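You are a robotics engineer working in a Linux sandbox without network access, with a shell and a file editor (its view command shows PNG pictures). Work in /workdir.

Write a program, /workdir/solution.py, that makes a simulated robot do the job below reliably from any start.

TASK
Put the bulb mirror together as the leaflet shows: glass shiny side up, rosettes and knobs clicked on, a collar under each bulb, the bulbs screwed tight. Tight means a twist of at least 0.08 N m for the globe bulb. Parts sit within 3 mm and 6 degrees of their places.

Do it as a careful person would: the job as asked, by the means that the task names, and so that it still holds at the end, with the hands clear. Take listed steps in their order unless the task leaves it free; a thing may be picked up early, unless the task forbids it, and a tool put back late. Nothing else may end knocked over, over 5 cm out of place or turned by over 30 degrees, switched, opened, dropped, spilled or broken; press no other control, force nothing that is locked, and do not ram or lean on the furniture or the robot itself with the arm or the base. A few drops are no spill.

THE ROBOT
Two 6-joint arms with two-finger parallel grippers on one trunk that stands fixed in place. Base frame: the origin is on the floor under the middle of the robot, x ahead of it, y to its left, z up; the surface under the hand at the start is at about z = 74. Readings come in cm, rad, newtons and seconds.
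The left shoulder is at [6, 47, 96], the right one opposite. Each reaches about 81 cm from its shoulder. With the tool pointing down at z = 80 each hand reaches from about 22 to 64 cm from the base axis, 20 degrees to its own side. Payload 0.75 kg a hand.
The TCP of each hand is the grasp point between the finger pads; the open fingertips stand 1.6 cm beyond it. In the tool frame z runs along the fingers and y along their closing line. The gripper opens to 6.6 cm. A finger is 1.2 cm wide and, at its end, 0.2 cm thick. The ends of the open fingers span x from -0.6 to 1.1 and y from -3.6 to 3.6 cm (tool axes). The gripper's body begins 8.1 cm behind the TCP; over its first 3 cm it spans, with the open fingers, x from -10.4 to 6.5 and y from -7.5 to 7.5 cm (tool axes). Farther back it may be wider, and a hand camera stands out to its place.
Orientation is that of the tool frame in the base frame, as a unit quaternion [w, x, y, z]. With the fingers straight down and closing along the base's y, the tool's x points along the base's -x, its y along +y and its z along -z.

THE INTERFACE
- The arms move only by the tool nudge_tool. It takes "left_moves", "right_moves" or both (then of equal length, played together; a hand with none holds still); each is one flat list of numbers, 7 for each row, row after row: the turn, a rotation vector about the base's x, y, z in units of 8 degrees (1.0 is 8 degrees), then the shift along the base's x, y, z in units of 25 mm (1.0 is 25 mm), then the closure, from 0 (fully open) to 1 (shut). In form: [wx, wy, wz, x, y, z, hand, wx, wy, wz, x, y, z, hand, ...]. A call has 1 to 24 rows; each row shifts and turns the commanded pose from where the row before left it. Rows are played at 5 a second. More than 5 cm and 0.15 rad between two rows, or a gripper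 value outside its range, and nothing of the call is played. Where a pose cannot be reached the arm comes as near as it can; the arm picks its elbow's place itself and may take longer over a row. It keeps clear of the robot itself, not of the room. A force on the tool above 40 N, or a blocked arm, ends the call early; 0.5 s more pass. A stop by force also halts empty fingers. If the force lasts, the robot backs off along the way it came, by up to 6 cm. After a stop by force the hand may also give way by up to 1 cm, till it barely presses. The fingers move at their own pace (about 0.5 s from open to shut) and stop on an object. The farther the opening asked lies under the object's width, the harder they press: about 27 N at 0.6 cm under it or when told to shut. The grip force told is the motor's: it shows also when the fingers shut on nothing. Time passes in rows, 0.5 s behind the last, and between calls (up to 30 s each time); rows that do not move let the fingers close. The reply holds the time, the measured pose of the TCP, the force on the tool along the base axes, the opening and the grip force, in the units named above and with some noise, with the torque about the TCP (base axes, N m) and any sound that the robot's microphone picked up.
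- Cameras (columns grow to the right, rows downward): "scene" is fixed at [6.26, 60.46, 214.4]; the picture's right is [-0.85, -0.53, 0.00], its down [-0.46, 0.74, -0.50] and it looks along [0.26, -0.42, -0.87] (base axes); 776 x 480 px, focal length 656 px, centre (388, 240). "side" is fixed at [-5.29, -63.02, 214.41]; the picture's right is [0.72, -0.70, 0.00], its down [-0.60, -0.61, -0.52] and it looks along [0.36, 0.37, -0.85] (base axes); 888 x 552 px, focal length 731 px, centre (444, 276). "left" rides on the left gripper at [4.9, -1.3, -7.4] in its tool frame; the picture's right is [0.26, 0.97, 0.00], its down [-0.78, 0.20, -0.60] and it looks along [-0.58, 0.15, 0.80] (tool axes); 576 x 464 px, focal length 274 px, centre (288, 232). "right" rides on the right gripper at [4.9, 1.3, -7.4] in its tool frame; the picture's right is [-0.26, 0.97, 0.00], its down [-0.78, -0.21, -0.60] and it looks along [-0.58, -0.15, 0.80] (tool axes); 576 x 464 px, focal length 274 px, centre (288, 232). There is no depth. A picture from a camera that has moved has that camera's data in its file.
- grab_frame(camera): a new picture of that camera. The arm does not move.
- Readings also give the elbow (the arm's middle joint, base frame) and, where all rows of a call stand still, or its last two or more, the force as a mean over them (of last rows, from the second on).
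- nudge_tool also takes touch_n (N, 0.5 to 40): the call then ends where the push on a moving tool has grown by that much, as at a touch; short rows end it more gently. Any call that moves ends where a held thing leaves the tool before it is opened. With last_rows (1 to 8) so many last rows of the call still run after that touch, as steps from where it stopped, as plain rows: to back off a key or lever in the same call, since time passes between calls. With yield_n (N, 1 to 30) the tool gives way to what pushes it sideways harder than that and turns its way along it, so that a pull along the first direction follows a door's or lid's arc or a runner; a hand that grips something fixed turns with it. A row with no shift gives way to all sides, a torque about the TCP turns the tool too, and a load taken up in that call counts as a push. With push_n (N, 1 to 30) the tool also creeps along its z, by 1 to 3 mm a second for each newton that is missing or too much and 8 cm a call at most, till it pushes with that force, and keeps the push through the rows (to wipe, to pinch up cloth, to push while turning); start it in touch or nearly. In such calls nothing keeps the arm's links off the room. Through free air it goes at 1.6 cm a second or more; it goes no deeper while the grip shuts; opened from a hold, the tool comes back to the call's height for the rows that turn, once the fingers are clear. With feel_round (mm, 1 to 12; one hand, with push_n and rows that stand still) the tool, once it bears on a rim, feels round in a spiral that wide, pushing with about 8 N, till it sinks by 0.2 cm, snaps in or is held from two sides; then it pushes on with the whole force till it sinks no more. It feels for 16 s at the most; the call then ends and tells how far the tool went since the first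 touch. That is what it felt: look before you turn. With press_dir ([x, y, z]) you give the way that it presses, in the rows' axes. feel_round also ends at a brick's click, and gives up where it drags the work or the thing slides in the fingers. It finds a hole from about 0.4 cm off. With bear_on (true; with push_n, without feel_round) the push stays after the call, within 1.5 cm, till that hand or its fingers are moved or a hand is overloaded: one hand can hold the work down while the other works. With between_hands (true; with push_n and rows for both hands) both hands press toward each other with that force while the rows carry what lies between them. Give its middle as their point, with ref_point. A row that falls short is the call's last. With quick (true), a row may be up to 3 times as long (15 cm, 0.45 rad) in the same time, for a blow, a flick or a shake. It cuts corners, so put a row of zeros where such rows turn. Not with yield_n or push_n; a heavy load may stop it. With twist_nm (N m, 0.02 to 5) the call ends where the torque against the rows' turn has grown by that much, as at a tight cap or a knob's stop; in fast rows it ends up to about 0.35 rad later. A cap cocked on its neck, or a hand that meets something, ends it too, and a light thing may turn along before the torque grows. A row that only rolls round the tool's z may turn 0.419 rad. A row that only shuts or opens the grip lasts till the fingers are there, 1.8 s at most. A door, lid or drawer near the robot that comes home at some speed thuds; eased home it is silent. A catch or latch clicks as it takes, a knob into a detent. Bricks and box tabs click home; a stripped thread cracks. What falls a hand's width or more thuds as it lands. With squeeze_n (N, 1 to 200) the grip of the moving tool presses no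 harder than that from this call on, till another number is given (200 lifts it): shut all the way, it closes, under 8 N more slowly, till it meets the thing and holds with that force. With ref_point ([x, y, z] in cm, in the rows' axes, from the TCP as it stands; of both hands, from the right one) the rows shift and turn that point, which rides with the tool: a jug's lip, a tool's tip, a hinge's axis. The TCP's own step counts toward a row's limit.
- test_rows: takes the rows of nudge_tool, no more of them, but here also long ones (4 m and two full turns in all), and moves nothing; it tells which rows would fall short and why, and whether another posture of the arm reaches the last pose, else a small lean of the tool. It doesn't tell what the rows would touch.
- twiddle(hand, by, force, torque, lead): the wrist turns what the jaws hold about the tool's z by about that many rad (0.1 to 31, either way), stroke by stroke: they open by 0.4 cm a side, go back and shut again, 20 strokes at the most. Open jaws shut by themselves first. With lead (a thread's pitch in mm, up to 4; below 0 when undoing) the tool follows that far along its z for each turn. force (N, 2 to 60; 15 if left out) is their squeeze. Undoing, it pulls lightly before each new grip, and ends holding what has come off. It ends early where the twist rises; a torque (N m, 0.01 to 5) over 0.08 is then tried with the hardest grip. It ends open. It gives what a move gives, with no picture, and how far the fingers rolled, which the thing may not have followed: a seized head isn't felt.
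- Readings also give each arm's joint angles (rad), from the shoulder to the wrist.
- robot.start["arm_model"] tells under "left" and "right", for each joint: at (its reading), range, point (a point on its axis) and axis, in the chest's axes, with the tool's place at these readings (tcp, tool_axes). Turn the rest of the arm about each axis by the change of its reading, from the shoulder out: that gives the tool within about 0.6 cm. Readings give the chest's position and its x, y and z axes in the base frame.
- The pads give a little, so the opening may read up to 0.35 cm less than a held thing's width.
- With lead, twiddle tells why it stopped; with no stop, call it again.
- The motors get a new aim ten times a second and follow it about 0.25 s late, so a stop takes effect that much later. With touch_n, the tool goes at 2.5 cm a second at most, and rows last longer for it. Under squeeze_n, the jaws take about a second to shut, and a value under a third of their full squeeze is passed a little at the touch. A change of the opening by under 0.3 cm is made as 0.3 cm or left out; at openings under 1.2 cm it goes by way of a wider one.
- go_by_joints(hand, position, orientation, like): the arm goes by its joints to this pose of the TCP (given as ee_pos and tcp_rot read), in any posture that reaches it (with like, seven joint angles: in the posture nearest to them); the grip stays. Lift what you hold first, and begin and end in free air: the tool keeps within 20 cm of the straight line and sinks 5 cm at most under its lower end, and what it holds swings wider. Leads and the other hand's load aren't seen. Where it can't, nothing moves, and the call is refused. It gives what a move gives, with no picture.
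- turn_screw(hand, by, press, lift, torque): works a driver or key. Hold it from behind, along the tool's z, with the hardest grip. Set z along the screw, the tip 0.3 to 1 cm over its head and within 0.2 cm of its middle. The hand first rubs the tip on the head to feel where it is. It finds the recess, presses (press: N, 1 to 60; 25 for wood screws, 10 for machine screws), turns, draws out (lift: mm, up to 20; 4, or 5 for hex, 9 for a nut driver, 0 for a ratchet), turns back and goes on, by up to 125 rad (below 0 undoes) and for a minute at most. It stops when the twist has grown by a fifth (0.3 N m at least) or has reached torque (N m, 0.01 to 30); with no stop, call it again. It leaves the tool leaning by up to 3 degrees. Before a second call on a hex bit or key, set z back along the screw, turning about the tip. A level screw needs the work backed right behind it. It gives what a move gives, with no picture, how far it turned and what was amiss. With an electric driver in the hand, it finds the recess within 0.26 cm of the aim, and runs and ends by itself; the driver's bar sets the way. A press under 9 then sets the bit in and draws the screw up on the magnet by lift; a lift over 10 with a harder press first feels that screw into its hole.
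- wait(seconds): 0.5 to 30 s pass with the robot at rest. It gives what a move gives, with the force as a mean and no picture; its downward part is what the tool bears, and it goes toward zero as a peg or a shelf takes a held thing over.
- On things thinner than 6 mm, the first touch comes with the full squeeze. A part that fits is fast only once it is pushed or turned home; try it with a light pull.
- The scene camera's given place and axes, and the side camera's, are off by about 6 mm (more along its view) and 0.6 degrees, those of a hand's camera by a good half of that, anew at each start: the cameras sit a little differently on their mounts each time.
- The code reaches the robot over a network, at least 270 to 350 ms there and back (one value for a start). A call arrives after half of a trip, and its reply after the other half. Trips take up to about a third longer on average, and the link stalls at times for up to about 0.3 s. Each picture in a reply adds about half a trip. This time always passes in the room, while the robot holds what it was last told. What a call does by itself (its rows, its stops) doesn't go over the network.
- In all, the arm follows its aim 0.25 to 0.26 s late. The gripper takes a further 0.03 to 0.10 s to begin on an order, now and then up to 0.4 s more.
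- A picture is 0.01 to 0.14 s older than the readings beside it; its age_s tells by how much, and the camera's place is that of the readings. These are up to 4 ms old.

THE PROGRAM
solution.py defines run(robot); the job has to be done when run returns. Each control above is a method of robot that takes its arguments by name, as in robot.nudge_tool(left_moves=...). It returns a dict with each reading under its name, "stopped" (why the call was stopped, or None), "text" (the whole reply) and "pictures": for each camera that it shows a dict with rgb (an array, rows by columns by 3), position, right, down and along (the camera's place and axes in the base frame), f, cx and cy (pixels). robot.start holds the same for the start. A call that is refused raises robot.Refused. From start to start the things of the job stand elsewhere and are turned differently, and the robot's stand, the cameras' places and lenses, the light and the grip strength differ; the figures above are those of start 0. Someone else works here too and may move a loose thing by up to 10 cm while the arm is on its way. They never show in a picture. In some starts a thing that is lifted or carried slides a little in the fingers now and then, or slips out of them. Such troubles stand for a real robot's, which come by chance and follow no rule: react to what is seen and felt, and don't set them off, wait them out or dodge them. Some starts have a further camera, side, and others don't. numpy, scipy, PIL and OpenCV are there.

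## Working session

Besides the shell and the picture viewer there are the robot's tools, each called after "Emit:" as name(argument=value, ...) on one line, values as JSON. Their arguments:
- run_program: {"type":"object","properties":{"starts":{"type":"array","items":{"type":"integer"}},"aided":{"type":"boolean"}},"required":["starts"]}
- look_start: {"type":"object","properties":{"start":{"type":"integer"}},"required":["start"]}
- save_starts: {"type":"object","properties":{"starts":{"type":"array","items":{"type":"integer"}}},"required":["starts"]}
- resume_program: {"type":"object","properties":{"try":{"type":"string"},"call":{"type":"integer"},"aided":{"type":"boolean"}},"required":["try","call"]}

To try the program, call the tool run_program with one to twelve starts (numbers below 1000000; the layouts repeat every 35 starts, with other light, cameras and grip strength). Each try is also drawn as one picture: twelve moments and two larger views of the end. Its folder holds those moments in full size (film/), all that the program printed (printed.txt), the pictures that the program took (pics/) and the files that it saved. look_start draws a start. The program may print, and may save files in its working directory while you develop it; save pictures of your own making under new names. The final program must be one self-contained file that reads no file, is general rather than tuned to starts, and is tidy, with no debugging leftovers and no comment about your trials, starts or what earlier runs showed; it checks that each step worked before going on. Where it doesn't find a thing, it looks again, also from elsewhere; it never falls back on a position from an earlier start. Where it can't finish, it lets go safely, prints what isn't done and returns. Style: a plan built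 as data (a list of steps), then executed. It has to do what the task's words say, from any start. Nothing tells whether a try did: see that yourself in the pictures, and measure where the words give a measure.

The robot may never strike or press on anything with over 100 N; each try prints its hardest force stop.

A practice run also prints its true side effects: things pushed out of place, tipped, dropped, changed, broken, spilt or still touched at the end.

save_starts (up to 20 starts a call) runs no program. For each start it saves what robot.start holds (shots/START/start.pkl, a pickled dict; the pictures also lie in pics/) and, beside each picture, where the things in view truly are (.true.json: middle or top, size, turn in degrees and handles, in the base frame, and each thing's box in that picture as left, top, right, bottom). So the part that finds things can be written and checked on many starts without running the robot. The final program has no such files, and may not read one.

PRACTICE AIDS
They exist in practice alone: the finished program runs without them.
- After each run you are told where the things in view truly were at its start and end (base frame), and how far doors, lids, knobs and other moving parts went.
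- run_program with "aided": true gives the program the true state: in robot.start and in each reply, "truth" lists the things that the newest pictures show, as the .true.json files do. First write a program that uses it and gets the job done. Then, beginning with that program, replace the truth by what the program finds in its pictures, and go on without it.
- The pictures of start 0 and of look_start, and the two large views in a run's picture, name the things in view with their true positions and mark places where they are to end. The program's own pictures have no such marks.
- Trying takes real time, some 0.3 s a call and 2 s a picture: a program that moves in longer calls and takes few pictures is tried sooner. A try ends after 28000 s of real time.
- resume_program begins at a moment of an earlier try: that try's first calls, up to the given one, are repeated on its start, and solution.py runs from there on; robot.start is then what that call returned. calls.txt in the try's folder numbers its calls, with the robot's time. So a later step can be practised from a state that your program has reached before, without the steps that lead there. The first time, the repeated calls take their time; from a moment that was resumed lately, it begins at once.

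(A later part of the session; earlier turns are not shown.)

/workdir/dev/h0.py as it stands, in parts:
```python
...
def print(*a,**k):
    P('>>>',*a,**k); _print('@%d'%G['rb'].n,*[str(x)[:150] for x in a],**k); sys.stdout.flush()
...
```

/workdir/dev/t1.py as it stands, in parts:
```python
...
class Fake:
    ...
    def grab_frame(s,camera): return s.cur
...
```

```bash
cd /workdir/dev; cat src/c_vision2.py; cat w.py
```

```text
# ---------------------------------------------------------------- finding parts

PART_CONTRAST = 18


def roundness(views, kind, centres):
    """How much the pictures look like a part of this kind at each of these centres, from 0 to 1."""
    angles = np.linspace(0, 2 * np.pi, 12, endpoint=False)
    total, weight = np.zeros(len(centres)), np.full(len(centres), .4)
    for view in views:
        pixels, depth = view.project(centres)
        seen = view.usable(pixels) & (depth > 5) & (depth < 45)
        if not seen.any():
            continue
        offset = (pixels[seen] - view.centre) / view.f
        slant = np.sqrt(1 + (offset ** 2).sum(1))[:, None, None]
        around = np.column_stack([np.cos(angles), np.sin(angles)])[None]
        spokes = (around + offset[:, None] * (around * offset[:, None]).sum(2, keepdims=True) / (1 + slant)) \
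            * (kind.ball * view.f / depth[seen])[:, None, None]
        inner, outer = (pixels[seen, None] + spokes * share for share in (.72, 1.3))
        usable = view.usable(inner) & view.usable(outer)
        fall = view.sample(view.shades[kind.shade], inner) - view.sample(view.shades[kind.shade], outer)
        total[seen] += (np.clip(fall / 70, -.5, 1) * usable).mean(1)
        weight[seen] += usable.mean(1)
    return total / weight


def near_rim(view, part):
    """The stretch of a part's top rim that runs across it in the picture: places, pixels and normals."""
    points = part.pose(part.kind.rim)
    pixels = view.project(points)[0]
    along = np.roll(pixels, -1, 0) - np.roll(pixels, 1, 0)
    normals = np.column_stack([along[:, 1], -along[:, 0]]) / (np.linalg.norm(along, axis=1, keepdims=True) + 1e-6)
    feet = part.pose(part.kind.rim * (1, 1, 0))
    facing = ((feet - part.pose.p) * (view.pose.p - feet)).sum(1) > 0
    keep = facing & (abs(((view.project(feet)[0] - pixels) * normals).sum(1)) > 2.5) & view.usable(pixels)
    return points[keep], pixels[keep], normals[keep]


def part_edges(view, part, slide, reach, by_shade):
    """Points on a part's outline and rim, their normals, how far off their edges lie, and how strong those are.

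    With by_shade only edges at which the part's shade ends count; without, any change of colour does at close reach.
    """
    span = max(1.5, reach * view.f / view.project(part.centre)[1])
    points, pixels, normals = outline(view, view.pose, part.solids)
    if not len(points):
        return points, normals, *np.zeros((3, 0))
    pixels = pixels + normals * slide[2] + slide[:2]
    image = view.shades["white"] if part.kind.shade == "white" else view.rich
    offsets, strength = find_edges(view, image, pixels, normals, span, cap=90)
    if reach < .2:
        offsets += find_edges(view, view.colour, pixels + normals * offsets[:, None], normals, 1)[0]
    if reach < .4 and not by_shade:
        offsets, strength = np.where(strength > PART_CONTRAST, (offsets, strength),
                                     find_edges(view, view.colour, pixels, normals, span))
    found = [(points, normals, np.ones(len(points)), offsets, strength)]
    if reach < .4 and len(part.kind.rim):
        points, pixels, normals = near_rim(view, part)
        if len(points):
            found.append((points, normals, np.zeros(len(points)),
                          *find_edges(view, view.colour, pixels + slide[:2], normals, span)))
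    return [np.concatenate(column) for column in zip(*found)]


def fit_part(views, guess, shift=.6, tilt=.3, reaches=(.55, .3, .2, .12, .08), spread=None, wobble=.1, by_shade=True):
    """Fits a part to the pictures, each of which may be off by about wobble. Reaches are in cm."""
    views = [view for view in views if in_sight(view, guess.centre)]
    start = Pose(guess.centre, guess.pose.R)
    scales = [view.f / view.project(guess.centre)[1] for view in views]
    slides = [spread for scale in scales for spread in (wobble * scale, wobble * scale, .4)]
    covariance = np.diag(np.array([shift] * 3 + [tilt] * 3 + slides) ** 2)
    if spread is not None:
        covariance[:6, :6] = spread

    def part_after(step):
        pose = start.moved(step[:6])
        return part_at(guess.kind, pose.p, pose.R[:, 2])

    def edges(step, reach):
        part, found = part_after(step), [(np.zeros((0, len(step))), np.zeros(0), np.zeros(0), np.zeros(0))]
        for i, view in enumerate(views):
            points, normals, outer, offsets, strength = part_edges(view, part, step[6 + 3 * i:9 + 3 * i], reach, by_shade)
            rates, own = pixel_rates(view, view.pose, points, normals), np.zeros((len(points), 3 * len(views)))
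            own[:, 3 * i:3 * i + 3] = np.column_stack([normals, outer])
            telling = np.where((points - part.centre) @ part.axis < -.8 * GLOBE_R, 2.5, 1)
            found.append((np.hstack([rates, np.cross(points - part.centre, rates), own]), offsets, strength, telling))
        return [np.concatenate(column) for column in zip(*found)]

    fit = fit_pose(edges, covariance, reaches, contrast=PART_CONTRAST, pixels_per_reach=np.mean(scales or [1]))
    part = part_after(fit.step)
    part.match = fit.share * min(1, fit.count / 25) * (min(1, filling(views, part) / .6) if by_shade else 1)
    return part


def in_sight(view, point):
    pixel, depth = view.project(point)
    return 3 < depth < 50 and np.all(pixel > 0) and np.all(pixel < (view.width, view.height))


def filling(views, part):
    """The share of the part's inside that has its shade in the pictures."""
    points, values = part.pose(ring(.8 * part.kind.radius, part.kind.middle[2] * (1 if part.kind in (BULB, GLOBE) else 1.7))), []
    for view in views:
        pixels = view.project(points)[0]
        values += list(view.sample(view.shades[part.kind.shade], pixels)[view.usable(pixels)])
    return float(np.mean(ramp(np.array(values), 60, 130))) if values else 0.0


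def sheen(views, part):
    """From 0 for a part whose top is of one even colour, as a knob's is, to 1 for one that mirrors the room."""
    points, spreads = part.pose(lathe([(radius, part.kind.height - .05) for radius in (.4, .85)], count=12)), []
    for view in views:
        pixels = view.project(points)[0]
        if in_sight(view, part.centre) and view.usable(pixels).all():
            colours = view.sample(view.colour, pixels)
            spreads.append(np.median(np.linalg.norm(colours - np.median(colours, 0), axis=1)))
    return ramp(np.median(spreads), 6, 12) if spreads else .5


def bulb_axes(views, centre):
    """The likeliest axes of a lying bulb whose globe is here."""
    tilts = [t for t in np.arange(55, 116, 10) * DEG if centre[2] - GLOBE_Z * np.cos(t) > TABLE_Z - .3]
    azimuths = np.arange(0, 360, 8) * DEG
    axes = np.array([[level(a) * np.sin(t) + UP * np.cos(t) for a in azimuths] for t in tilts or [np.pi / 2]])
    necks = centre - axes[:, :, None] * np.array([2.6, 3.0, 3.4, 4.0, 4.6])[:, None]
    score = -2.5 * abs(np.arccos(axes[..., 2]) - LYING_TILT)
    for view in (view for view in views if in_sight(view, centre)):
        rays = necks - view.pose.p
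        beside = np.cross(rays, axes[:, :, None])
        beside *= np.array([2.2, 1.9, 1.6, 1.3, 1.3])[:, None] / np.linalg.norm(beside, axis=-1, keepdims=True)
        clear = np.linalg.norm(np.cross(rays, centre - view.pose.p), axis=-1) / np.linalg.norm(rays, axis=-1) > GLOBE_R
        middle, *sides = (view.project(points.reshape(-1, 5, 3))[0] for points in (necks, necks + beside, necks - beside))
        shade = view.shades["white"]
        inside = view.sample(shade, middle)
        fall = np.minimum(inside - sum(view.sample(shade, side) for side in sides) / 2 - 20, inside - (140, 140, 130, 105, 95))
        score += (np.clip(fall / 50, -1, 1) * view.usable(middle) * clear.reshape(-1, 5)).sum(1).reshape(score.shape)
        if norm(centre - view.pose.p) < 24:
            score += neck_evidence(view, centre, axes.reshape(-1, 3)).reshape(score.shape)
    best = score.max(0)
    peaks = [i for i in np.argsort(-best) if best[i] >= best[np.arange(i - 3, i + 4) % len(best)].max()]
    return [axes[score[:, i].argmax(), i] for i in peaks[:3] if best[i] >= best.max() - 3]


def neck_evidence(view, centre, axes):
    """How well a near picture shows a bulb's neck along each of these axes: its thread's grooves and its sides."""
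    side = np.cross(centre - view.pose.p, axes)
    side /= np.linalg.norm(side, axis=1, keepdims=True) + 1e-9
    front = np.cross(side, axes)

    def colours(heights, radii, azimuths):
        heights, radii, azimuths = (np.reshape(a, (-1, 1)) for a in np.broadcast_arrays(heights, radii, azimuths))
        points = centre + (heights - GLOBE_Z) * axes[:, None] \
            + radii * (np.cos(azimuths) * front[:, None] + np.sin(azimuths) * side[:, None])
        rays, to_globe, pixels = points - view.pose.p, centre - view.pose.p, view.project(points)[0]
        lengths = np.linalg.norm(rays, axis=-1)
        covered = (rays @ to_globe / lengths > np.sqrt(to_globe @ to_globe - GLOBE_R ** 2)) & (lengths > norm(to_globe) - 1)
        return view.sample(view.colour, pixels), view.usable(pixels) & ~covered

    evidence, across = np.zeros(len(axes)), np.array([-45, -22, 0, 22, 45]) * DEG
    for height, half, weight in ((2.06, .22, 3), *((.85 + .277 * k, .14, .5) for k in range(4))):
        (dark, seen), (lower, _), (upper, _) = (colours(height + step, .68, across) for step in (0, -half, half))
        depth = 1 - dark.sum(2) / (np.minimum(lower.sum(2), upper.sum(2)) + 1)
        evidence += weight * ((np.tanh(np.maximum(depth, -.1) / .3) - .1) * seen).mean(1)
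    heights, radii = np.array([(.8, .68), (1.1, .68), (1.4, .68), (1.7, .68), (2.5, .89), (2.9, 1.1), (3.3, 1.31)]).T
    (inner, seen), (outer, _) = (colours(heights, radii + step, [[-90 * DEG], [90 * DEG]]) for step in (-.07, .07))
    return evidence + 2.5 * ((np.tanh(np.linalg.norm(inner - outer, axis=2) / 70) - .25) * seen).mean(1)


def resting_heights(frame, points):
    """For these places, the height of what a part would lie on, and that of an upright bulb's globe."""
    local = frame.inverse()(points)[..., :2]
    on_frame, on_glass = np.all(abs(local) < PLATE_HALF, -1), np.all(abs(local - (GLASS_U, 0)) < GLASS_HALF + 1, -1)
    floor = np.select([on_glass, on_frame], [WALL_Z, PLATE_Z], MAT_Z - .15)
    return floor, np.where(on_frame, BULB_SLOTS[0].home, MAT_Z) + GLOBE_Z


def settle_on(views, kind, centre, frame, former=UP):
    """The best fit of a part near this centre. A lying bulb is likeliest to lie flat, and along its former axis."""
    if kind is not BULB:
        fits = [fit_part(views, part_at(kind, centre), tilt=.02 if kind is STAND else .25)]
        if kind is not STAND and .3 < fits[0].match < .95:
            fits += [fit_part(views, part_at(kind, fits[0].centre, UP + level(azimuth * DEG) * .45), tilt=.25)
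                     for azimuth in range(0, 360, 90)]
        best = max(fits, key=lambda part: part.match - .06 * (part is not fits[0]))
        if kind in (ROSETTE, ORANGE_KNOB):
            best.match *= 1 - .5 * abs(sheen(views, best) - (kind is ROSETTE))
        return best
    globe = fit_part(views, part_at(GLOBE, centre), shift=1.0, tilt=.01, reaches=(.6, .3))
    if globe.centre[2] > resting_heights(frame, globe.centre)[1] - 1.4:
        return fit_part(views, part_at(kind, globe.centre), shift=.3, tilt=.02)
    axes = bulb_axes(views, globe.centre) + [former] * bool(former[2] < .9)
    return max((fit_part(views, part_at(kind, globe.centre, axis), shift=.3, tilt=.2) for axis in axes),
               key=lambda part: part.match - .2 * abs(angle_between(part.axis, UP) - LYING_TILT)
               - .1 * min(angle_between(part.axis, former), .6))


def find_parts(views, kind, frame, low, high, most=8):
    """The parts of a kind that the pictures show between two corners on the table, best match first."""
    cell = .4
    xs, ys = np.arange(low[0], high[0], cell), np.arange(low[1], high[1], cell)
    grid = np.stack(np.meshgrid(xs, ys, indexing="ij"), -1) @ np.eye(2, 3)
    floor, upright = resting_heights(frame, grid)
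    peaks = []
    for heights in (floor + GLOBE_R, upright) if kind is BULB else (floor + kind.middle[2],):
        centres = grid + UP * heights[..., None]
        votes = np.vstack([roundness(views, kind, rows.reshape(-1, 3)).reshape(rows.shape[:2])
                           for rows in np.array_split(centres, len(centres) // 60 + 1)]).astype(np.float32)
        tops = (votes >= cv2.dilate(votes, np.ones((7, 7)))) & (votes > .22)
        peaks += zip(votes[tops], centres[tops])
    parts = []
    for _, centre in sorted(peaks, key=lambda peak: -peak[0])[:2 * most + 2]:
        if all(norm(centre - part.centre) > kind.radius for part in parts if part.match > .6):
            parts.append(settle_on(views, kind, centre, frame))
    return distinct([part for part in parts if part.match > .3])


def distinct(parts):
    """Of parts that would overlap, keeps the one that matches best."""
    kept = []
    for part in sorted(parts, key=lambda part: -part.match):
        if all(norm(part.centre - other.centre) > .7 * (part.kind.radius + other.kind.radius) for other in kept):
            kept.append(part)
    return kept


def glass_edges(view, pose):
    """Points along the edges of the glass that face the camera, with their pixels and normals; pose is at its middle."""
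    along = np.arange(-GLASS_HALF + .6, GLASS_HALF - .5, .45)
    camera, points, ways = pose.inverse()(view.pose.p), [], []
    for quarter, face in itertools.product(range(4), (1, -1)):
        out, way = level(quarter * np.pi / 2), level((quarter + 1) * np.pi / 2)
        if camera @ out > GLASS_HALF + 2 or camera[2] * face > 0:
            points.append(out * GLASS_HALF + UP * face * GLASS_THICK / 2 + way * along[:, None])
            ways.append(np.tile(way, (len(along), 1)))
    points, ways = pose(np.vstack(points)), np.vstack(ways) @ pose.R.T
    (pixels, depth), ahead = view.project(points), view.project(points + .1 * ways)[0]
    normals = (ahead - pixels)[:, ::-1] * (1, -1) / (np.linalg.norm(ahead - pixels, axis=1, keepdims=True) + 1e-9)
    keep = view.usable(pixels) & (depth > 5)
    return points[keep], pixels[keep], normals[keep]


def fit_glass(views, guesses, spread, reaches=(6, 4, 2.5, 1.5, 1.5)):
    """The pose of the glass's middle that best fits the pictures, and the share of its edges found there."""
    def fitted(guess):
        def edges(step, reach):
            pose, found = guess.moved(step), [(np.zeros((0, 6)), np.zeros(0), np.zeros(0))]
            for view in views:
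                points, pixels, normals = glass_edges(view, pose)
                if len(points):
                    rates = pixel_rates(view, view.pose, points, normals)
                    found.append((np.hstack([rates, np.cross(points - pose.p, rates)]),
                                  *find_edges(view, view.colour, pixels, normals, reach)))
            return [np.concatenate(column) for column in zip(*found)]
        fit = fit_pose(edges, np.diag(np.array(spread) ** 2), reaches, contrast=14)
        return guess.moved(fit.step), fit.share * min(1, fit.count / 80)
    return max(map(fitted, guesses), key=lambda result: result[1])


def find_glass(views, low, high, z):
    """Poses at which a level glass with its top at this height would best fit the edges in the pictures."""
    cell = .2
    xs, ys = np.arange(low[0], high[0], cell), np.arange(low[1], high[1], cell)
    total, weight = np.zeros((2, len(xs), len(ys)), np.float32), np.full((len(xs), len(ys)), .7, np.float32)
    for view in views:
        top, seen = view.from_above(view.colour, z, xs, ys)
        for axis in (0, 1):
            total[axis] += np.clip(np.linalg.norm(np.gradient(top, axis=axis), axis=2) / 15, 0, 1) * seen
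        weight += seen
    slopes = [cv2.GaussianBlur(part / weight, (0, 0), .8) for part in total]
    grid = np.stack(np.meshgrid(*[np.arange(-13.6, 13.7, cell)] * 2, indexing="ij"), -1)
    found = []
    for turn in np.arange(-45, 45, 1.5) * DEG:
        local = abs(grid @ rot_z(turn)[:2, :2])
        sides = [np.exp(-((local[..., i] - GLASS_HALF) / .25) ** 2) * (local[..., 1 - i] < GLASS_HALF) for i in (0, 1)]
        scores = sum(cv2.matchTemplate(slope, side.astype(np.float32), cv2.TM_CCORR) for slope, side in zip(slopes, sides))
        i, j = np.unravel_index(scores.argmax(), scores.shape)
        found.append((scores[i, j], Pose((xs[i] + 13.6, ys[j] + 13.6, z - GLASS_THICK / 2), rot_z(turn))))
    return [pose for _, pose in sorted(found, key=lambda entry: -entry[0])[:3]]
# helpers for harness runs
from vv import *
import core, sys, os
KINDS={k.name:k for k in (BULB,COLLAR,ROSETTE,WHITE_KNOB,ORANGE_KNOB,STAND)}
def rdir(r):
    if os.path.isdir('/workdir/runs/'+r): return '/workdir/runs/'+r
    a,b=r.split('_'); return f'/workdir/runs/{int(a):03d}_start{b}'
def stream(p):
    out=[]
    with open(p,'rb') as f:
        while True:
            try: out.append(pickle.load(f))
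            except Exception: return out
def raw_looks(r):
    with open(rdir(r)+'/looks.pkl','rb') as f:
        while True:
            try: yield pickle.load(f)
            except Exception: return
def looks(r,keep=None):
    return list(ilooks(r,keep))
def ilooks(r,keep=None):
    for L in raw_looks(r):
        if keep is not None and not (keep(L) if callable(keep) else L['n'] in keep): continue
        p,R=L['pose']; c=L['centre']
        v=View(dict(rgb=cv2.imdecode(L['jpg'],1),f=L['f'],cx=c[0]+.5,cy=c[1]+.5,position=p,right=R[:,0],down=R[:,1],along=R[:,2]))
        S=L['S']; v.tool=Pose(*L['tool']); fr=S['state']; v.frame=Pose((fr[0],fr[1],0),rot_z(fr[2])); v.tag=L['tag']; v.arm=L['arm']; v.registered=L['reg']; v.n=L['n']; v.S=S; v.truth=L['truth']
        A=S['arms'][L['arm']=='right']; v.opening=A[5]; v.load=A[6] and Part(KINDS[A[6][0]],Pose(*A[6][1]))
        v.hide([v.tool(s) for s in finger_solids(v.opening)]); yield v
def log(r): return stream(rdir(r)+'/log.pkl')
def label(v):
    im=v.rgb.copy(); cv2.putText(im,'%d %s %s'%(v.n,v.arm[0],'+' if v.registered else '-'),(5,22),0,.7,(255,0,0),2); return im
def calls(r,a,b):
    for n,name,k,rep in log(r):
        if a<=n<=b:
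            arms=[x for x in ('left','right') if x+'_moves' in k or k.get('hand')==x]
            s=''
            for x in arms:
                s+=' %s n%d %s w%.2f F%s M%s'%(x[0],len(k.get(x+'_moves',[]))//7,np.array(rep[x+'_ee_pos']),rep[x+'_width'],np.round(rep[x+'_ft_force']),np.array(rep[x+'_moment']))
            print(n,name[:5],'%.1f'%rep.get('t',0),s,{a:b for a,b in k.items() if 'moves' not in a and a not in('position','like','orientation','hand')} or '',rep.get('heard',''),rep['stopped'] or '')
def lsheet(r,ns,cols=3,k=.75,name='a'):
    sheet(name,[label(v) for v in ilooks(r,ns)],cols,k)
class Fake:
    def __init__(s,r): s.start=pickle.load(open(rdir(r)+'/start.pkl','rb'))
def track(r,a,b,name='left',pt=TIP):
    V=looks(r); arm=Arm(Fake(r),name); sl=slice(3,24) if name=='left' else slice(24,45)
    for n,c,k,rep in log(r):
        if a<=n<=b and name+'_moves' in k:
            v=[v for v in V if v.n<n][-1]; arm.errors=v.S['state'][sl]; arm.read(rep); P=v.frame.inverse()@arm.pose
            print(n,'n%d'%(len(k[name+'_moves'])//7),P(pt),'z',P.R[:,2],'w%.2f'%arm.width,'q',arm.joints,'F',np.round(rep[name+'_ft_force']),rep.get('heard',''),[(np.array(t['centre'])-v.frame.p,t['yaw'],t['tilt']) for t in rep.get('truth',[]) if 'glass' in t['name']] if 0 else '')
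def overlay(v,part,size=330,half=None):
    pts=outline(v,v.pose,part.solids)[0]
    if len(part.kind.rim): pts=np.vstack([pts,near_rim(v,part)[0]])
    im=crop(v,part.centre,half or part.kind.radius*1.7,[],size,pts=[pts]); cv2.putText(im,'%d %.2f'%(v.n,part.match),(5,22),0,.7,(0,255,0),2); return im
def loads(r,ns=None,name='a',cols=5):
    ims=[]
    for v in looks(r):
        if v.load and (ns is None or v.n in ns):
            v.hidden[:]=False; g=grips_of(v.load.kind)[0]; s=fit_load(v,v.load,g); ims.append(overlay(v,s.seen_from(v.tool)))
    sheet(name,ims,cols)
def pecks(r,a,b,name,slot):
    V=looks(r); arm=Arm(Fake(r),name); sl=slice(3,24) if name=='left' else slice(24,45)
    v=[v for v in V if v.n<=a][-1]; v.hidden[:]=False; load=fit_load(v,v.load,grips_of(v.load.kind)[0]); arm.errors=v.S['state'][sl]
    for n,c,k,rep in log(r):
        if a<=n<=b and name+'_moves' in k:
            arm.read(rep); P=v.frame.inverse()@arm.pose; d=(P(load.pose.p)-(*slot.at,slot.top))*10; az=heading(P.R[:,0]*-1)
            print(n,'n%d'%(len(k[name+'_moves'])//7),np.round(rot_z(az).T@d,1),'tilt %.1f'%(angle_between(P.R@load.axis,UP)/DEG),np.round(rep[name+'_ft_force']),rep.get('heard',''))
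def tensions(r,a,b,name,show=True):
    V=looks(r); arm=Arm(Fake(r),name); v=[v for v in V if v.n<=a][-1]; A=v.S['arms'][name=='right']; cmd=A[0].copy(); q0=A[4]; P=arm.forward(cmd); out=[]
    for n,c,k,rep in log(r):
        if v.n<n<=b and name+'_moves' in k:
            c0=cmd.copy(); rows=np.reshape(k[name+'_moves'],(-1,7))
            for row in rows:
                P=P.moved(np.r_[row[3:6]*2.5,row[:3]*8*DEG])
                for _ in range(3): cmd=cmd+np.linalg.solve(arm.jacobian(cmd),arm.forward(cmd).step_to(P))
            arm.read(rep); out.append((n,len(rows),cmd-c0,arm.joints-q0,cmd-arm.joints-arm.sag(arm.joints),np.array(rep[name+'_ft_force']),arm.joints.copy()))
            if n>=a and show: print(n,'n%d'%len(rows),'dc',np.round((cmd-c0)*1000,1)[:3],'dq',np.round((arm.joints-q0)*1000,1),'T',np.round(out[-1][4]*1000,1))
            q0=arm.joints.copy()
    return out
def truth_err(v,part):
    T=[t for t in (v.truth or []) if part.kind.name in t['name'] and 'frame' not in t['name'] and (part.kind.name!='bulb' or 'globe' in t['name'])]
    c=part.pose((0,0,part.kind.height/2)); t=min(T,key=lambda t:norm(t['centre']-c)); return (c-t['centre'])*10
def moves(r,name='frame',tol=.15):
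    last=None
    for n,c,k,rep in log(r):
        for t in rep.get('truth') or []:
            if name in t['name']:
                cur=np.r_[t['centre'],t['yaw']*.25]
                if last is None or abs(cur-last).max()>tol: print(n,t['centre'],t['yaw'],end=' | '); last=cur
    print()
def job_at(r,step):
    n,S=pickle.load(open(rdir(r)+'/cp%d.pkl'%step,'rb')); job=Assembler(Fake(r)); T=job.table; up=lambda t: None if t is None else Pose(*t)
    job.eyes.state=S['state']; job.eyes.spread=S['spread']; T.floor=S['floor']; T.loose=[Part(KINDS[n],up(p),m) for n,p,m in S['loose']]
    T.placed={ALL_SLOTS[i]:z for i,z in S['placed'].items()}; T.fast={ALL_SLOTS[i] for i in S.get('fast',[])}; T.loose_glass=up(S['glass']); T.rack=up(S['rack']); T.glass_seated=S.get('seated',bool(S['placed']))
    for a,(c,b,cl,ast,q,w,l) in zip(job.arms,S['arms']):
        a.command,a.bias,a.closure,a.astray,a.joints,a.width=c,b,cl,ast,q,w; a.errors=job.eyes.state[job.eyes.slots[a.name]]
    return job
def lean_of(g): return np.arctan2(-g.pose.R[2,0],-g.pose.R[2,2])/DEG
def heightmap(job,name='a',ground=None):
    h=(ground or job.table.ground()).heights; im=cv2.applyColorMap((np.clip((h-74)/10,0,1)**.5*255).astype(np.uint8),cv2.COLORMAP_TURBO)[::-1,::-1,::-1]
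    return np.ascontiguousarray(im)
def restore(job,S):
    T=job.table; up=lambda t: None if t is None else Pose(*t)
    job.eyes.state=S['state'].copy(); job.eyes.spread=S['spread'].astype(float); job.eyes.spread=(job.eyes.spread+job.eyes.spread.T)/2+np.eye(45)*1e-9; T.loose=[Part(KINDS[n],up(p),m) for n,p,m in S['loose']]
    T.placed={ALL_SLOTS[i]:z for i,z in S['placed'].items()}; T.fast={ALL_SLOTS[i] for i in S.get('fast',[])}; T.loose_glass=up(S['glass']); T.rack=up(S['rack']); T.glass_seated=S.get('seated',bool(S['placed']))
    for a,(c,b,cl,ast,q,w,l) in zip(job.arms,S['arms']):
        a.command,a.bias,a.closure,a.astray,a.joints,a.width=c,b,cl,ast,q,w; a.errors=job.eyes.state[job.eyes.slots[a.name]]; a.load=l and Part(KINDS[l[0]],up(l[1]))
def relook(job,L,shift=(0,0,0),doubt=0):
    restore(job,L['S']); arm=job.arms[L['arm']=='right']; E=job.eyes; E.state[:3]+=shift; E.doubt_frame(doubt)
    P=arm.forward(arm.joints)@E.mounts[arm.name]; c=L['centre']
    E.grab=lambda name: View(dict(rgb=cv2.imdecode(L['jpg'],1),f=L['f'],cx=c[0]+.5,cy=c[1]+.5,position=P.p,right=P.R[:,0],down=P.R[:,1],along=P.R[:,2]))
    v=job.look(arm); v.n=L['n']; v.arm=L['arm']; v.frame=E.frame; return v,arm
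def short(k): return k.replace('the ','').replace(' at ','').replace('screw tight','T').replace('set ','').replace('.0','').replace(' 14.8)','L').replace(' -14.8)','R').replace(' 10.1)','L').replace(' -10.1)','R')[:16]
def marks_image(job,v,arm):
    im=v.rgb.copy(); M=job.table.landmarks(v,[arm.load.seen_from(v.tool)] if arm.load else [])
    for m,col in zip(M,((255,0,0),(0,255,0))):
        for p in m.outline(job.eyes.frame.inverse()@v.pose)[1]: cv2.circle(im,tuple((p*8).round().astype(int)),8,col,-1,cv2.LINE_AA,3)
    cv2.putText(im,'%d %s %s'%(v.n,v.arm[0],'+' if v.registered else '-'),(5,22),0,.7,(255,0,0),2); return im
```

```bash
cd /workdir; for d in runs/0{4,5}*_start*; do if [ -f $d/printed.txt ] && ! [ -f $d/detail.txt ]; then n=$(wc -l < $d/printed.txt); if [ $n -gt 1 ]; then echo "== $d"; cut -c1-150 $d/printed.txt | uniq -c | head -7; fi; fi; done 2>/dev/null | head -230
```

```text
== runs/044_start185
      1 set the collar at (-6.0, -14.8): the collar is no longer where it was
      1 The mirror is put together.
== runs/044_start186
      1 set the orange knob at (-12.0, -4.5): no orange knob is within reach
      1 The mirror is put together.
== runs/044_start194
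      1 set the collar at (2.5, -14.8): the collar is no longer where it was
      1 The mirror is put together.
== runs/044_start199
      1 set the bulb at (-6.0, -14.8): no bulb is within reach
      1 The mirror is put together.
== runs/044_start205
      1 set the bulb at (-6.0, -14.8): stopped in row 9 (right hand): the held thing left the tool; the commanded pose is now the measured one
      1 The mirror is put together.
== runs/044_start207
      1 set the rosette at (-7.6, 10.1): the fingers did not close on the rosette
      1 The mirror is put together.
== runs/045_start701
      2 set the white knob at (-12.0, 4.5): the left arm finds no clear way
      1 The mirror is put together.
== runs/045_start702
      6 lay the glass: the glass is out of reach
      1 set the rosette at (-7.6, 10.1): the rosette is no longer where it was
      1 The mirror is put together.
== runs/045_start703
      1 set the bulb at (-6.0, -14.8): no bulb is within reach
      1 set the bulb at (-6.0, -14.8): the fingers did not close on the bulb
      6 set the bulb at (-6.0, -14.8): no bulb is within reach
      1 Not done: set the bulb at (-6.0, -14.8); screw tight the bulb at (-6.0, -14.8); set the white knob at (-12.0, 4.5); click on the white knob at (-12.0,
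== runs/045_start708
      1 set the bulb at (-6.0, -14.8): no bulb is within reach
      1 The mirror is put together.
== runs/045_start713
      1 set the rosette at (-7.6, 10.1): the rosette is no longer where it was
      1 The mirror is put together.
== runs/045_start729
      1 set the bulb at (-6.0, -14.8): no bulb is within reach
      1 The mirror is put together.
== runs/050_start738
      1 set the bulb at (-6.0, -14.8): no bulb is within reach
      1 The mirror is put together.
== runs/050_start749
      1 set the rosette at (12.6, 10.1): the rosette is no longer where it was
      1 The mirror is put together.
== runs/050_start751
      1 set the rosette at (-7.6, -10.1): the rosette is no longer where it was
      1 The mirror is put together.
== runs/050_start757
      1 set the collar at (2.5, -14.8): the collar is no longer where it was
      1 set the bulb at (-6.0, -14.8): no bulb is within reach
      1 The mirror is put together.
== runs/050_start763
      1 set the rosette at (12.6, -10.1): the fingers did not close on the rosette
      1 set the bulb at (2.5, 14.8): stopped in row 6 (left hand): the held thing left the tool; the commanded pose is now the measured one
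      1 set the bulb at (2.5, 14.8): stopped in row 7 (right hand): the held thing left the tool; the commanded pose is now the measured one
      1 set the bulb at (2.5, 14.8): stopped in row 5 (left hand): the held thing left the tool; the commanded pose is now the measured one
      1 set the bulb at (2.5, 14.8): the left hand does not come clear
      1 screw tight the bulb at (2.5, 14.8): the left hand does not come clear
      1 screw tight the bulb at (2.5, 14.8): the bulb is not at its place
== runs/055_start773
      1 set the bulb at (-6.0, -14.8): no bulb is within reach
      1 The mirror is put together.
== runs/055_start779
      1 set the rosette at (12.6, -10.1): the fingers did not close on the rosette
      1 The mirror is put together.
== runs/055_start781
      1 set the rosette at (12.6, 10.1): the fingers did not close on the rosette
      1 The mirror is put together.
== runs/055_start794
      1 set the bulb at (-6.0, -14.8): no bulb is within reach
      1 The mirror is put together.
== runs/055_start798
      1 set the collar at (11.0, -14.8): the collar is no longer where it was
      1 The mirror is put together.
== runs/055_start799
      1 set the bulb at (-6.0, 14.8): no bulb is within reach
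      8 set the bulb at (-6.0, -14.8): no bulb is within reach
      1 Not done: set the bulb at (-6.0, -14.8); screw tight the bulb at (-6.0, -14.8); set the white knob at (-12.0, 4.5); click on the white knob at (-12.0,
== runs/058_start878
      1 set the bulb at (-6.0, -14.8): no bulb is within reach
      1 The mirror is put together.
== runs/058_start880
      1 set the collar at (-6.0, -14.8): stopped in row 9 (right hand): the held thing left the tool; the commanded pose is now the measured one
      1 The mirror is put together.
== runs/058_start882
      1 set the rosette at (12.6, 10.1): the fingers did not close on the rosette
      1 The mirror is put together.
== runs/058_start886
      1 set the collar at (2.5, 14.8): stopped in row 1 (left hand): the held thing left the tool; the commanded pose is now the measured one
      1 The mirror is put together.
== runs/058_start888
      1 set the rosette at (-7.6, -10.1): the rosette is no longer where it was
      1 set the collar at (-6.0, 14.8): the collar cannot be set down as it is held
      8 set the collar at (-6.0, -14.8): no collar is within reach
      1 Not done: set the collar at (-6.0, -14.8); check the collars; set the bulb at (11.0, 14.8); screw tight the bulb at (11.0, 14.8); set the bulb at (11.
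== runs/058_start891
      1 set the rosette at (-7.6, 10.1): the fingers did not close on the rosette
      1 The mirror is put together.
== runs/058_start897
      1 set the collar at (11.0, -14.8): the collar is no longer where it was
      1 set the bulb at (-6.0, -14.8): the bulb is no longer where it was
      1 The mirror is put together.
== runs/058_start904
      1 set the bulb at (-6.0, -14.8): no bulb is within reach
      1 The mirror is put together.
```

```bash
cd /workdir; cat dev/vv.py | head -60; cat dev/src/d_eyes.py | sed -n '1,200p' | grep -n "def \|class "
```

```text
from u import *
from core import *
np.set_printoptions(precision=2,suppress=True,linewidth=170)
def views(run):
    out=[]
    for tag,name,rgb,f,c,p,R,tp,tR,fr,reg,w,others in pickle.load(open(f'/workdir/runs/{run}/views.pkl','rb')):
        v=View(dict(rgb=rgb,f=f,cx=c[0]+.5,cy=c[1]+.5,position=p,right=R[:,0],down=R[:,1],along=R[:,2]))
        v.tool=Pose(tp,tR); v.frame=Pose((fr[0],fr[1],0),rot_z(fr[2])); v.tag=tag; v.arm=name; v.registered=reg; v.opening=w; v.others=others
        out.append(v)
    return out
def crop(v,at,half,lines=(),size=400,gain=1,pts=()):
    c,d=v.project(np.asarray(at,float)); h=half*v.f/d; k=size/(2*h)
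    M=np.array([[k,0,size/2-k*c[0]],[0,k,size/2-k*c[1]]])
    im=cv2.warpAffine(v.rgb,M,(size,size),flags=cv2.INTER_CUBIC)
    if gain!=1: im=(255*(im/255.)**(1/gain)).astype(np.uint8)
    for L in lines:
        p=v.project(L)[0]*k+M[:,2]
        cv2.polylines(im,[(p*8).round().astype(np.int32)],True,(0,255,0),1,cv2.LINE_AA,3)
    for P in pts:
        for p in v.project(np.reshape(P,(-1,3)))[0]*k+M[:,2]: cv2.circle(im,tuple((p*8).round().astype(int)),8,(255,0,0),-1,cv2.LINE_AA,3)
    return im
def tri(pairs):
    A=np.zeros((3,3)); b=np.zeros(3)
    for v,px in pairs:
        r=v.ray(px); M=np.eye(3)-np.outer(r,r); A+=M; b+=M@v.pose.p
    return np.linalg.solve(A,b)
10:class Eyes:
13:    def __init__(self, robot, arms):
23:    def frame(self):
27:    def frame_at(state):
30:    def mount(self, name, state=None):
33:    def guess_frame(self, place):
39:    def doubt_frame(self, shift):
43:    def rates(self, predict, indices):
52:    def update(self, predict, indices, seen, noise):
64:    def measured(self, fit, start, spread):
70:    def calibrate_mount(self, arm, views):
85:    def grab(self, camera):
88:    def look(self, arm, landmarks=None):
94:        def predict(state):
97:        def place(camera):
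109:    def register(self, marks, predict, indices):
```

```bash
cd /workdir; cp -r dev/src dev/src_bak12_v4; cat > solution.py <<'E'
def run(robot):
    print(robot.start["text"][:1500])
    robot.grab_frame(camera="right")
    robot.grab_frame(camera="scene")
E
```

```text
(no output)
```

Emit:
resume_program(try="058_start888", call=400, aided=false)

```text
start 888: the program ran to its end; ended at 766 s after 2 calls; force stops 0; side effects: collar6 is still touched; picture: runs/059_start888/film.png
truly, at the start (base frame, cm): bulb mirror frame middle [45.0, -5.7, 76.8], turned -90.0 degrees; square looking glass middle [53.8, 27.0, 76.8], turned -91.0 degrees; bulb collar middle [41.5, -28.1, 75.9], turned 113.0 degrees; bulb collar middle [40.8, -37.5, 75.9], turned -90.0 degrees; bulb collar middle [39.4, -43.9, 75.9], turned 134.0 degrees; bulb collar middle [33.8, -30.9, 75.9], turned -90.0 degrees; bulb collar middle [33.8, -37.5, 75.9], turned -90.0 degrees; bulb collar middle [30.9, -48.3, 75.7], turned -41.0 degrees; globe bulb middle [56.8, -30.9, 78.6], turned -90.0 degrees; globe bulb middle [68.1, -48.5, 75.7], turned -28.0 degrees; globe bulb middle [71.3, -44.6, 75.7], turned 142.0 degrees; globe bulb middle [49.8, -30.9, 78.6], turned -90.0 degrees; globe bulb middle [49.8, -37.5, 78.6], turned -90.0 degrees; globe bulb middle [49.8, -44.1, 78.6], turned -90.0 degrees; corner rosette middle [40.9, 35.2, 75.5], turned -91.0 degrees; corner rosette middle [40.8, 29.9, 75.5], turned -91.0 degrees
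truly, at the end (base frame, cm): bulb mirror frame middle [45.0, -5.7, 76.8], turned -90.0 degrees; square looking glass middle [47.6, -5.7, 78.6], turned -90.0 degrees; bulb collar middle [56.0, -20.5, 78.3], turned 92.0 degrees; bulb collar middle [56.0, 9.0, 78.3], turned -29.0 degrees; bulb collar middle [47.6, 9.0, 78.3], turned -156.0 degrees; bulb collar middle [47.5, -20.5, 78.3], turned -90.0 degrees; bulb collar middle [33.8, -37.5, 75.9], turned -90.0 degrees; bulb collar middle [30.8, -48.4, 79.2], turned -37.0 degrees; globe bulb middle [56.8, -30.9, 78.6], turned -90.0 degrees; globe bulb middle [68.1, -48.5, 75.7], turned -28.0 degrees; globe bulb middle [71.3, -44.6, 75.7], turned 142.0 degrees; globe bulb middle [49.8, -30.9, 78.6], turned -90.0 degrees; globe bulb middle [49.8, -37.5, 78.6], turned -90.0 degrees; globe bulb middle [49.8, -44.1, 78.6], turned -90.0 degrees; corner rosette middle [37.4, -15.8, 79.5], turned 103.0 degrees; corner rosette middle [37.4, 4.4, 79.5], turned -100.0 degrees
t: 764.8
left_ee_pos: [24.63, 55.34, 105.02]
left_tcp_rot: [-0.006, -0.001, 1.0, 0.015]
left_ft_force: [-1.1, -0.3, -0.6]
left_moment: [-0.01, -0.05, -0.01]
left_width: 6.59
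left_gripper_force: 0.1
left_joint angles: [-0.389, -0.517, 0.0, 2.089, -0.031, 1.569, -0.389]
left_elbow: [-2.92, 43.29, 125.01]
right_ee_pos: [30.59, -48.93, 81.82]
right_tcp_rot: [0.015, 0.797, 0.599, -0.069]
right_ft_force: [-0.6, -0.1, -1.1]
right_moment: [0.01, -0.03, 0.01]
right_width: 3.91
right_gripper_force: 19.9
right_joint angles: [0.007, 0.077, 0.0, 2.414, -0.154, 0.75, 1.977]
right_elbow: [14.19, -46.91, 125.52]
right joints allow a turn about the tool's z of: [1.047, -5.061]
chest position: [0.02, 0.0, 95.99]
chest axes: [[1.0, 0.0, 0.0], [0.0, 1.0, 0.0], [0.0, 0.0, 1.0]]
```

```bash
cd /workdir; cp dev/final_v4.py solution.py; ls runs/059_start888/pics; python3 - <<'E'
import cv2,glob,numpy as np
a=[cv2.imread(p) for p in sorted(glob.glob('/workdir/runs/059_start888/pics/*.png'))[-2:]]+[cv2.imread('/workdir/runs/058_start888/pics/446_right.png')]
a=[cv2.resize(x,(int(x.shape[1]*400/x.shape[0]),400)) for x in a]
cv2.imwrite('/workdir/v/a.png',np.hstack(a))
E
```

```text
450_right.json
450_right.png
451_scene.json
451_scene.png
```

View /workdir/v/a.png

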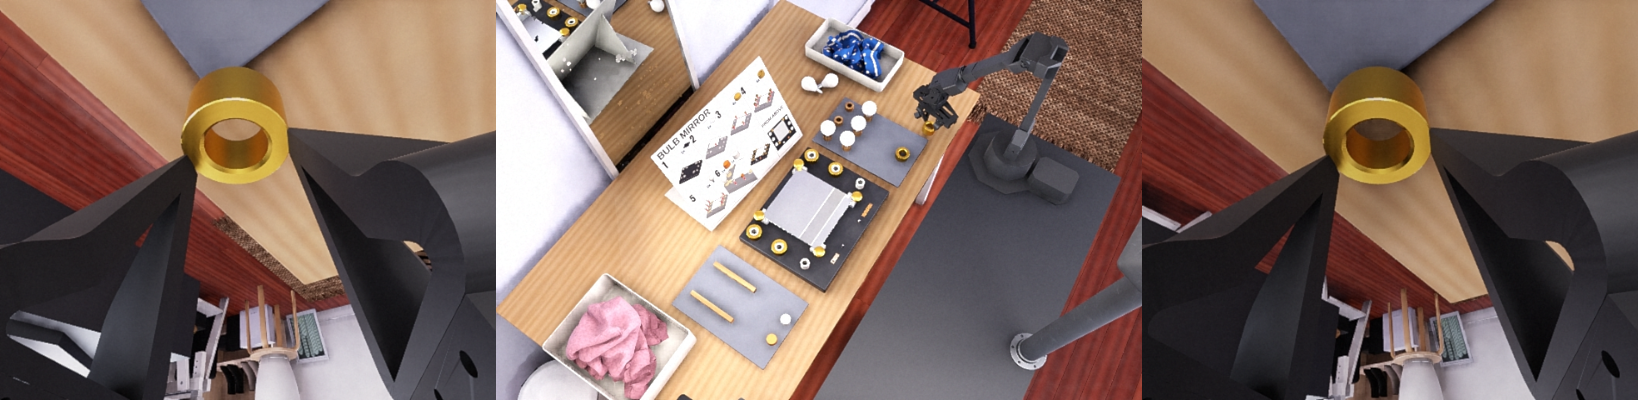

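```bash
cd /workdir/dev; cat ../runs/059_start888/pics/450_right.json; echo; sed -n 1,110p src/d_eyes.py; grep -n "class View" -A62 src/c_vision.py; ls -d ../runs/*/detail.txt | awk -F/ '{print substr($3,1,3)}' | uniq -c | tail -22 | tr '\n' ' '
```

```text
{"position": [33.8, -43.84, 88.43], "right": [0.8569, -0.5151, -0.0232], "down": [-0.3529, -0.6187, 0.702], "along": [-0.3759, -0.5932, -0.7119], "f": 274.0, "cx": 288.0, "cy": 232.0, "age_s": 0.029}

# ---------------------------------------------------------------- calibration

FRAME_SPREAD = np.array([2.0, 2.0, 2 * DEG])
ARM_SPREAD = np.array([*np.array([1, 1, 1, 3, 2, 3]) * DEG, *np.array([.06, .12, .4]) * DEG,
                       .3, .3, .3, *[.4 * DEG] * 3, .35, .35, .5, *[.4 * DEG] * 3])
PICTURE_SPREAD = np.diag(np.array([.025, .025, .025, .001, .001, .001]) ** 2)


class Eyes:
    """Takes pictures and keeps a Kalman estimate of the frame's place and of both arms' errors."""

    def __init__(self, robot, arms):
        self.robot, self.arms = robot, arms
        self.state = np.zeros(45)
        self.spread = np.diag(np.concatenate([FRAME_SPREAD, ARM_SPREAD, ARM_SPREAD]) ** 2)
        self.in_doubt = True
        self.slots = {"left": slice(3, 24), "right": slice(24, 45)}
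        self.mounts = {name: arm.reading.inverse() @ View(robot.start["pictures"][name]).told
                       for name, arm in arms.items()}

    @property
    def frame(self):
        return self.frame_at(self.state)

    @staticmethod
    def frame_at(state):
        return Pose((state[0], state[1], 0), rot_z(state[2]))

    def mount(self, name, state=None):
        return self.mounts[name].moved((self.state if state is None else state)[self.slots[name]][15:])

    def guess_frame(self, place):
        """Forgets where the frame was, and takes it to be at about this x, y and turn."""
        self.state[:3], self.spread[:3], self.spread[:, :3] = place, 0, 0
        self.spread[:3, :3] = np.diag(FRAME_SPREAD ** 2)
        self.in_doubt = True

    def doubt_frame(self, shift):
        self.spread[:3, :3] += np.diag([shift, shift, shift / 15]) ** 2
        self.in_doubt |= bool(shift)

    def rates(self, predict, indices):
        pose = predict(self.state)
        rates = np.zeros((6, len(self.state)))
        for i in indices:
            state = self.state.copy()
            state[i] += 1e-4
            rates[:, i] = pose.step_to(predict(state)) / 1e-4
        return rates

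    def update(self, predict, indices, seen, noise):
        """Takes in that predict(state) was seen at a pose, with this covariance."""
        before = self.state
        for _ in range(2):
            rates = self.rates(predict, indices)
            gain = self.spread @ rates.T @ np.linalg.inv(rates @ self.spread @ rates.T + noise)
            self.state = before + gain @ (predict(self.state).step_to(seen) + rates @ (self.state - before))
        self.spread = self.spread - gain @ rates @ self.spread
        self.spread = (self.spread + self.spread.T) / 2
        for name, arm in self.arms.items():
            arm.errors = self.state[self.slots[name]]

    def measured(self, fit, start, spread):
        """The pose and covariance that the edges alone give, with the prior taken out again."""
        information = fit.information + np.linalg.inv(spread) * 1e-3
        noise = np.linalg.inv(information)
        return start.moved(fit.step + noise @ np.linalg.solve(spread, fit.step) * .999), noise

    def calibrate_mount(self, arm, views):
        """Finds how the camera sits on the hand from the fingers' edges; views are (view, opening) pairs."""
        indices = range(self.slots[arm.name].start + 15, self.slots[arm.name].stop)
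        start, spread = self.mount(arm.name), self.spread[np.ix_(indices, indices)]
        edges = joined([camera_edges(view, view.colour.max(2), start, partial(finger_outline, view, width))
                        for view, width in views])
        fits = [fit_pose(edges, spread, (14, 10, 6, 4, 3, 2, 2), np.array([x, y, 0, 0, 0, 0]), 15)
                for x in (0, -.45, .45) for y in (0, -.45, .45)]
        fit = max(fits, key=lambda f: f.share)
        if fit.share > .6:
            seen, noise = self.measured(fit, start, spread)
            self.update(lambda state: self.mount(arm.name, state), indices, seen,
                        noise + np.diag([.03, .02, .04, .002, .002, .002]) ** 2)
        return fit.share > .6

    def grab(self, camera):
        return View(self.robot.grab_frame(camera=camera)["pictures"][camera])

    def look(self, arm, landmarks=None):
        """A picture of a hand's camera, posed in the true world, and corrected by the marks that landmarks(view) gives."""
        view = self.grab(arm.name)
        name, slot, q = arm.name, self.slots[arm.name], arm.joints.copy()
        drift = arm.forward(q).inverse() @ view.told @ self.mounts[name].inverse()

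        def predict(state):
            return self.frame_at(state).inverse() @ arm.true_pose(q, state[slot]) @ drift @ self.mount(name, state)

        def place(camera):
            view.pose = self.frame @ camera
            view.tool = view.pose @ self.mount(name).inverse()

        place(predict(self.state))
        view.hide([view.tool(solid) for solid in finger_solids(arm.width)])
        camera = landmarks and self.register(landmarks(view), predict, [0, 1, 2, *range(slot.start, slot.stop)])
        if camera:
            place(camera)
        view.registered = bool(camera)
        return view

    def register(self, marks, predict, indices):
        """Fits a picture to the frame's marks and learns from it; gives the camera's pose in the frame's axes, or None."""
19:class View:
20-    """A picture, with the pose of the camera that took it (x right, y down, z along)."""
21-
22-    def __init__(self, picture):
23-        self.rgb = np.asarray(picture["rgb"])
24-        self.height, self.width = self.rgb.shape[:2]
25-        self.f, self.centre = picture["f"], np.array([picture["cx"], picture["cy"]]) - .5
26-        axes = np.column_stack([picture["right"], picture["down"], picture["along"]])
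27-        self.told = Pose(picture["position"], Rotation.from_matrix(axes).as_matrix())
28-        self.pose = self.told
29-        self.tool = None
30-        self.hidden = np.zeros((self.height, self.width), bool)
31-        self.colour = cv2.GaussianBlur(self.rgb.astype(np.float32), (0, 0), .7)
32-        red, green, blue = cv2.split(self.colour)
33-        yellow, warm = (green - blue) / (green + blue + 12), (red - green) / (red + green + 12)
34-        redness = warm / np.maximum(yellow, .05)
35-        gleam = ramp(green, 215, 245) * ramp(yellow, .03, .07)
36-        self.rich = 400 * np.maximum(yellow, .5 * gleam - .1)
37-        gold = 160 * np.maximum(ramp(yellow, .17, .36), gleam) * ramp(redness, .62, .42)
38-        orange, glaring = ramp(yellow, .16, .32) * ramp(redness, .24, .36), ramp(red, 240, 250) * ramp(yellow, .18, .26)
39-        shades = {"white": self.colour.min(2) * ramp(yellow, .16, .06) * ramp(warm, .16, .06),
40-                  "gold": gold,
41-                  "brass": gold * green / 160,
42-                  "orange": 160 * np.maximum(orange, glaring),
43-                  "wood": 160 * ramp(yellow, .04, .1) * ramp(warm, .03, .08),
44-                  "brown": 160 * ramp(warm, .06, .18) * ramp(redness, .45, .65)}
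45-        self.shades = {name: cv2.convertScaleAbs(shade) for name, shade in shades.items()}
46-
47-    def project(self, points, pose=None):
48-        """Pixels and depths of points."""
49-        pose = pose or self.pose
50-        local = (np.asarray(points) - pose.p) @ pose.R
51-        return local[..., :2] / np.maximum(local[..., 2:], .3) * self.f + self.centre, local[..., 2]
52-
53-    def paint(self, canvas, points, value=1, pose=None):
54-        pixels, depth = self.project(points, pose)
55-        if depth.max() > 1:
56-            hull = cv2.convexHull(np.clip(pixels, -4000, 4000).astype(np.float32))
57-            cv2.fillConvexPoly(canvas, (hull * 8).round().astype(np.int32), value, shift=3)
58-
59-    def mask(self, solids, margin):
60-        """The pixels that these solids cover."""
61-        canvas = np.zeros((self.height, self.width), np.uint8)
62-        for solid in solids:
63-            self.paint(canvas, solid)
64-        return cv2.dilate(canvas, disc(margin)) > 0
65-
66-    def hide(self, solids, margin=4):
67-        """Marks what these solids cover as not to be used."""
68-        self.hidden = self.hidden | self.mask(solids, margin)
69-
70-    def without(self, solids, margin=3):
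71-        """The same picture, less what these solids cover."""
72-        view = copy.copy(self)
73-        view.hide(solids, margin)
74-        return view
75-
76-    def usable(self, pixels, border=3):
77-        inside = np.all((pixels > border) & (pixels < np.array([self.width, self.height]) - 1 - border), axis=-1)
78-        at = np.where(inside[..., None], pixels, 0).round().astype(int)
79-        return inside & ~self.hidden[at[..., 1], at[..., 0]]
80-
81-    def sample(self, image, pixels):
      4 029       6 030       4 031       1 033       1 034       1 035       1 036       1 037       1 038       1 039       4 040       6 041       4 042      12 043      12 046       4 047      12 048      12 049       5 051       4 052      12 056      10 057 
```

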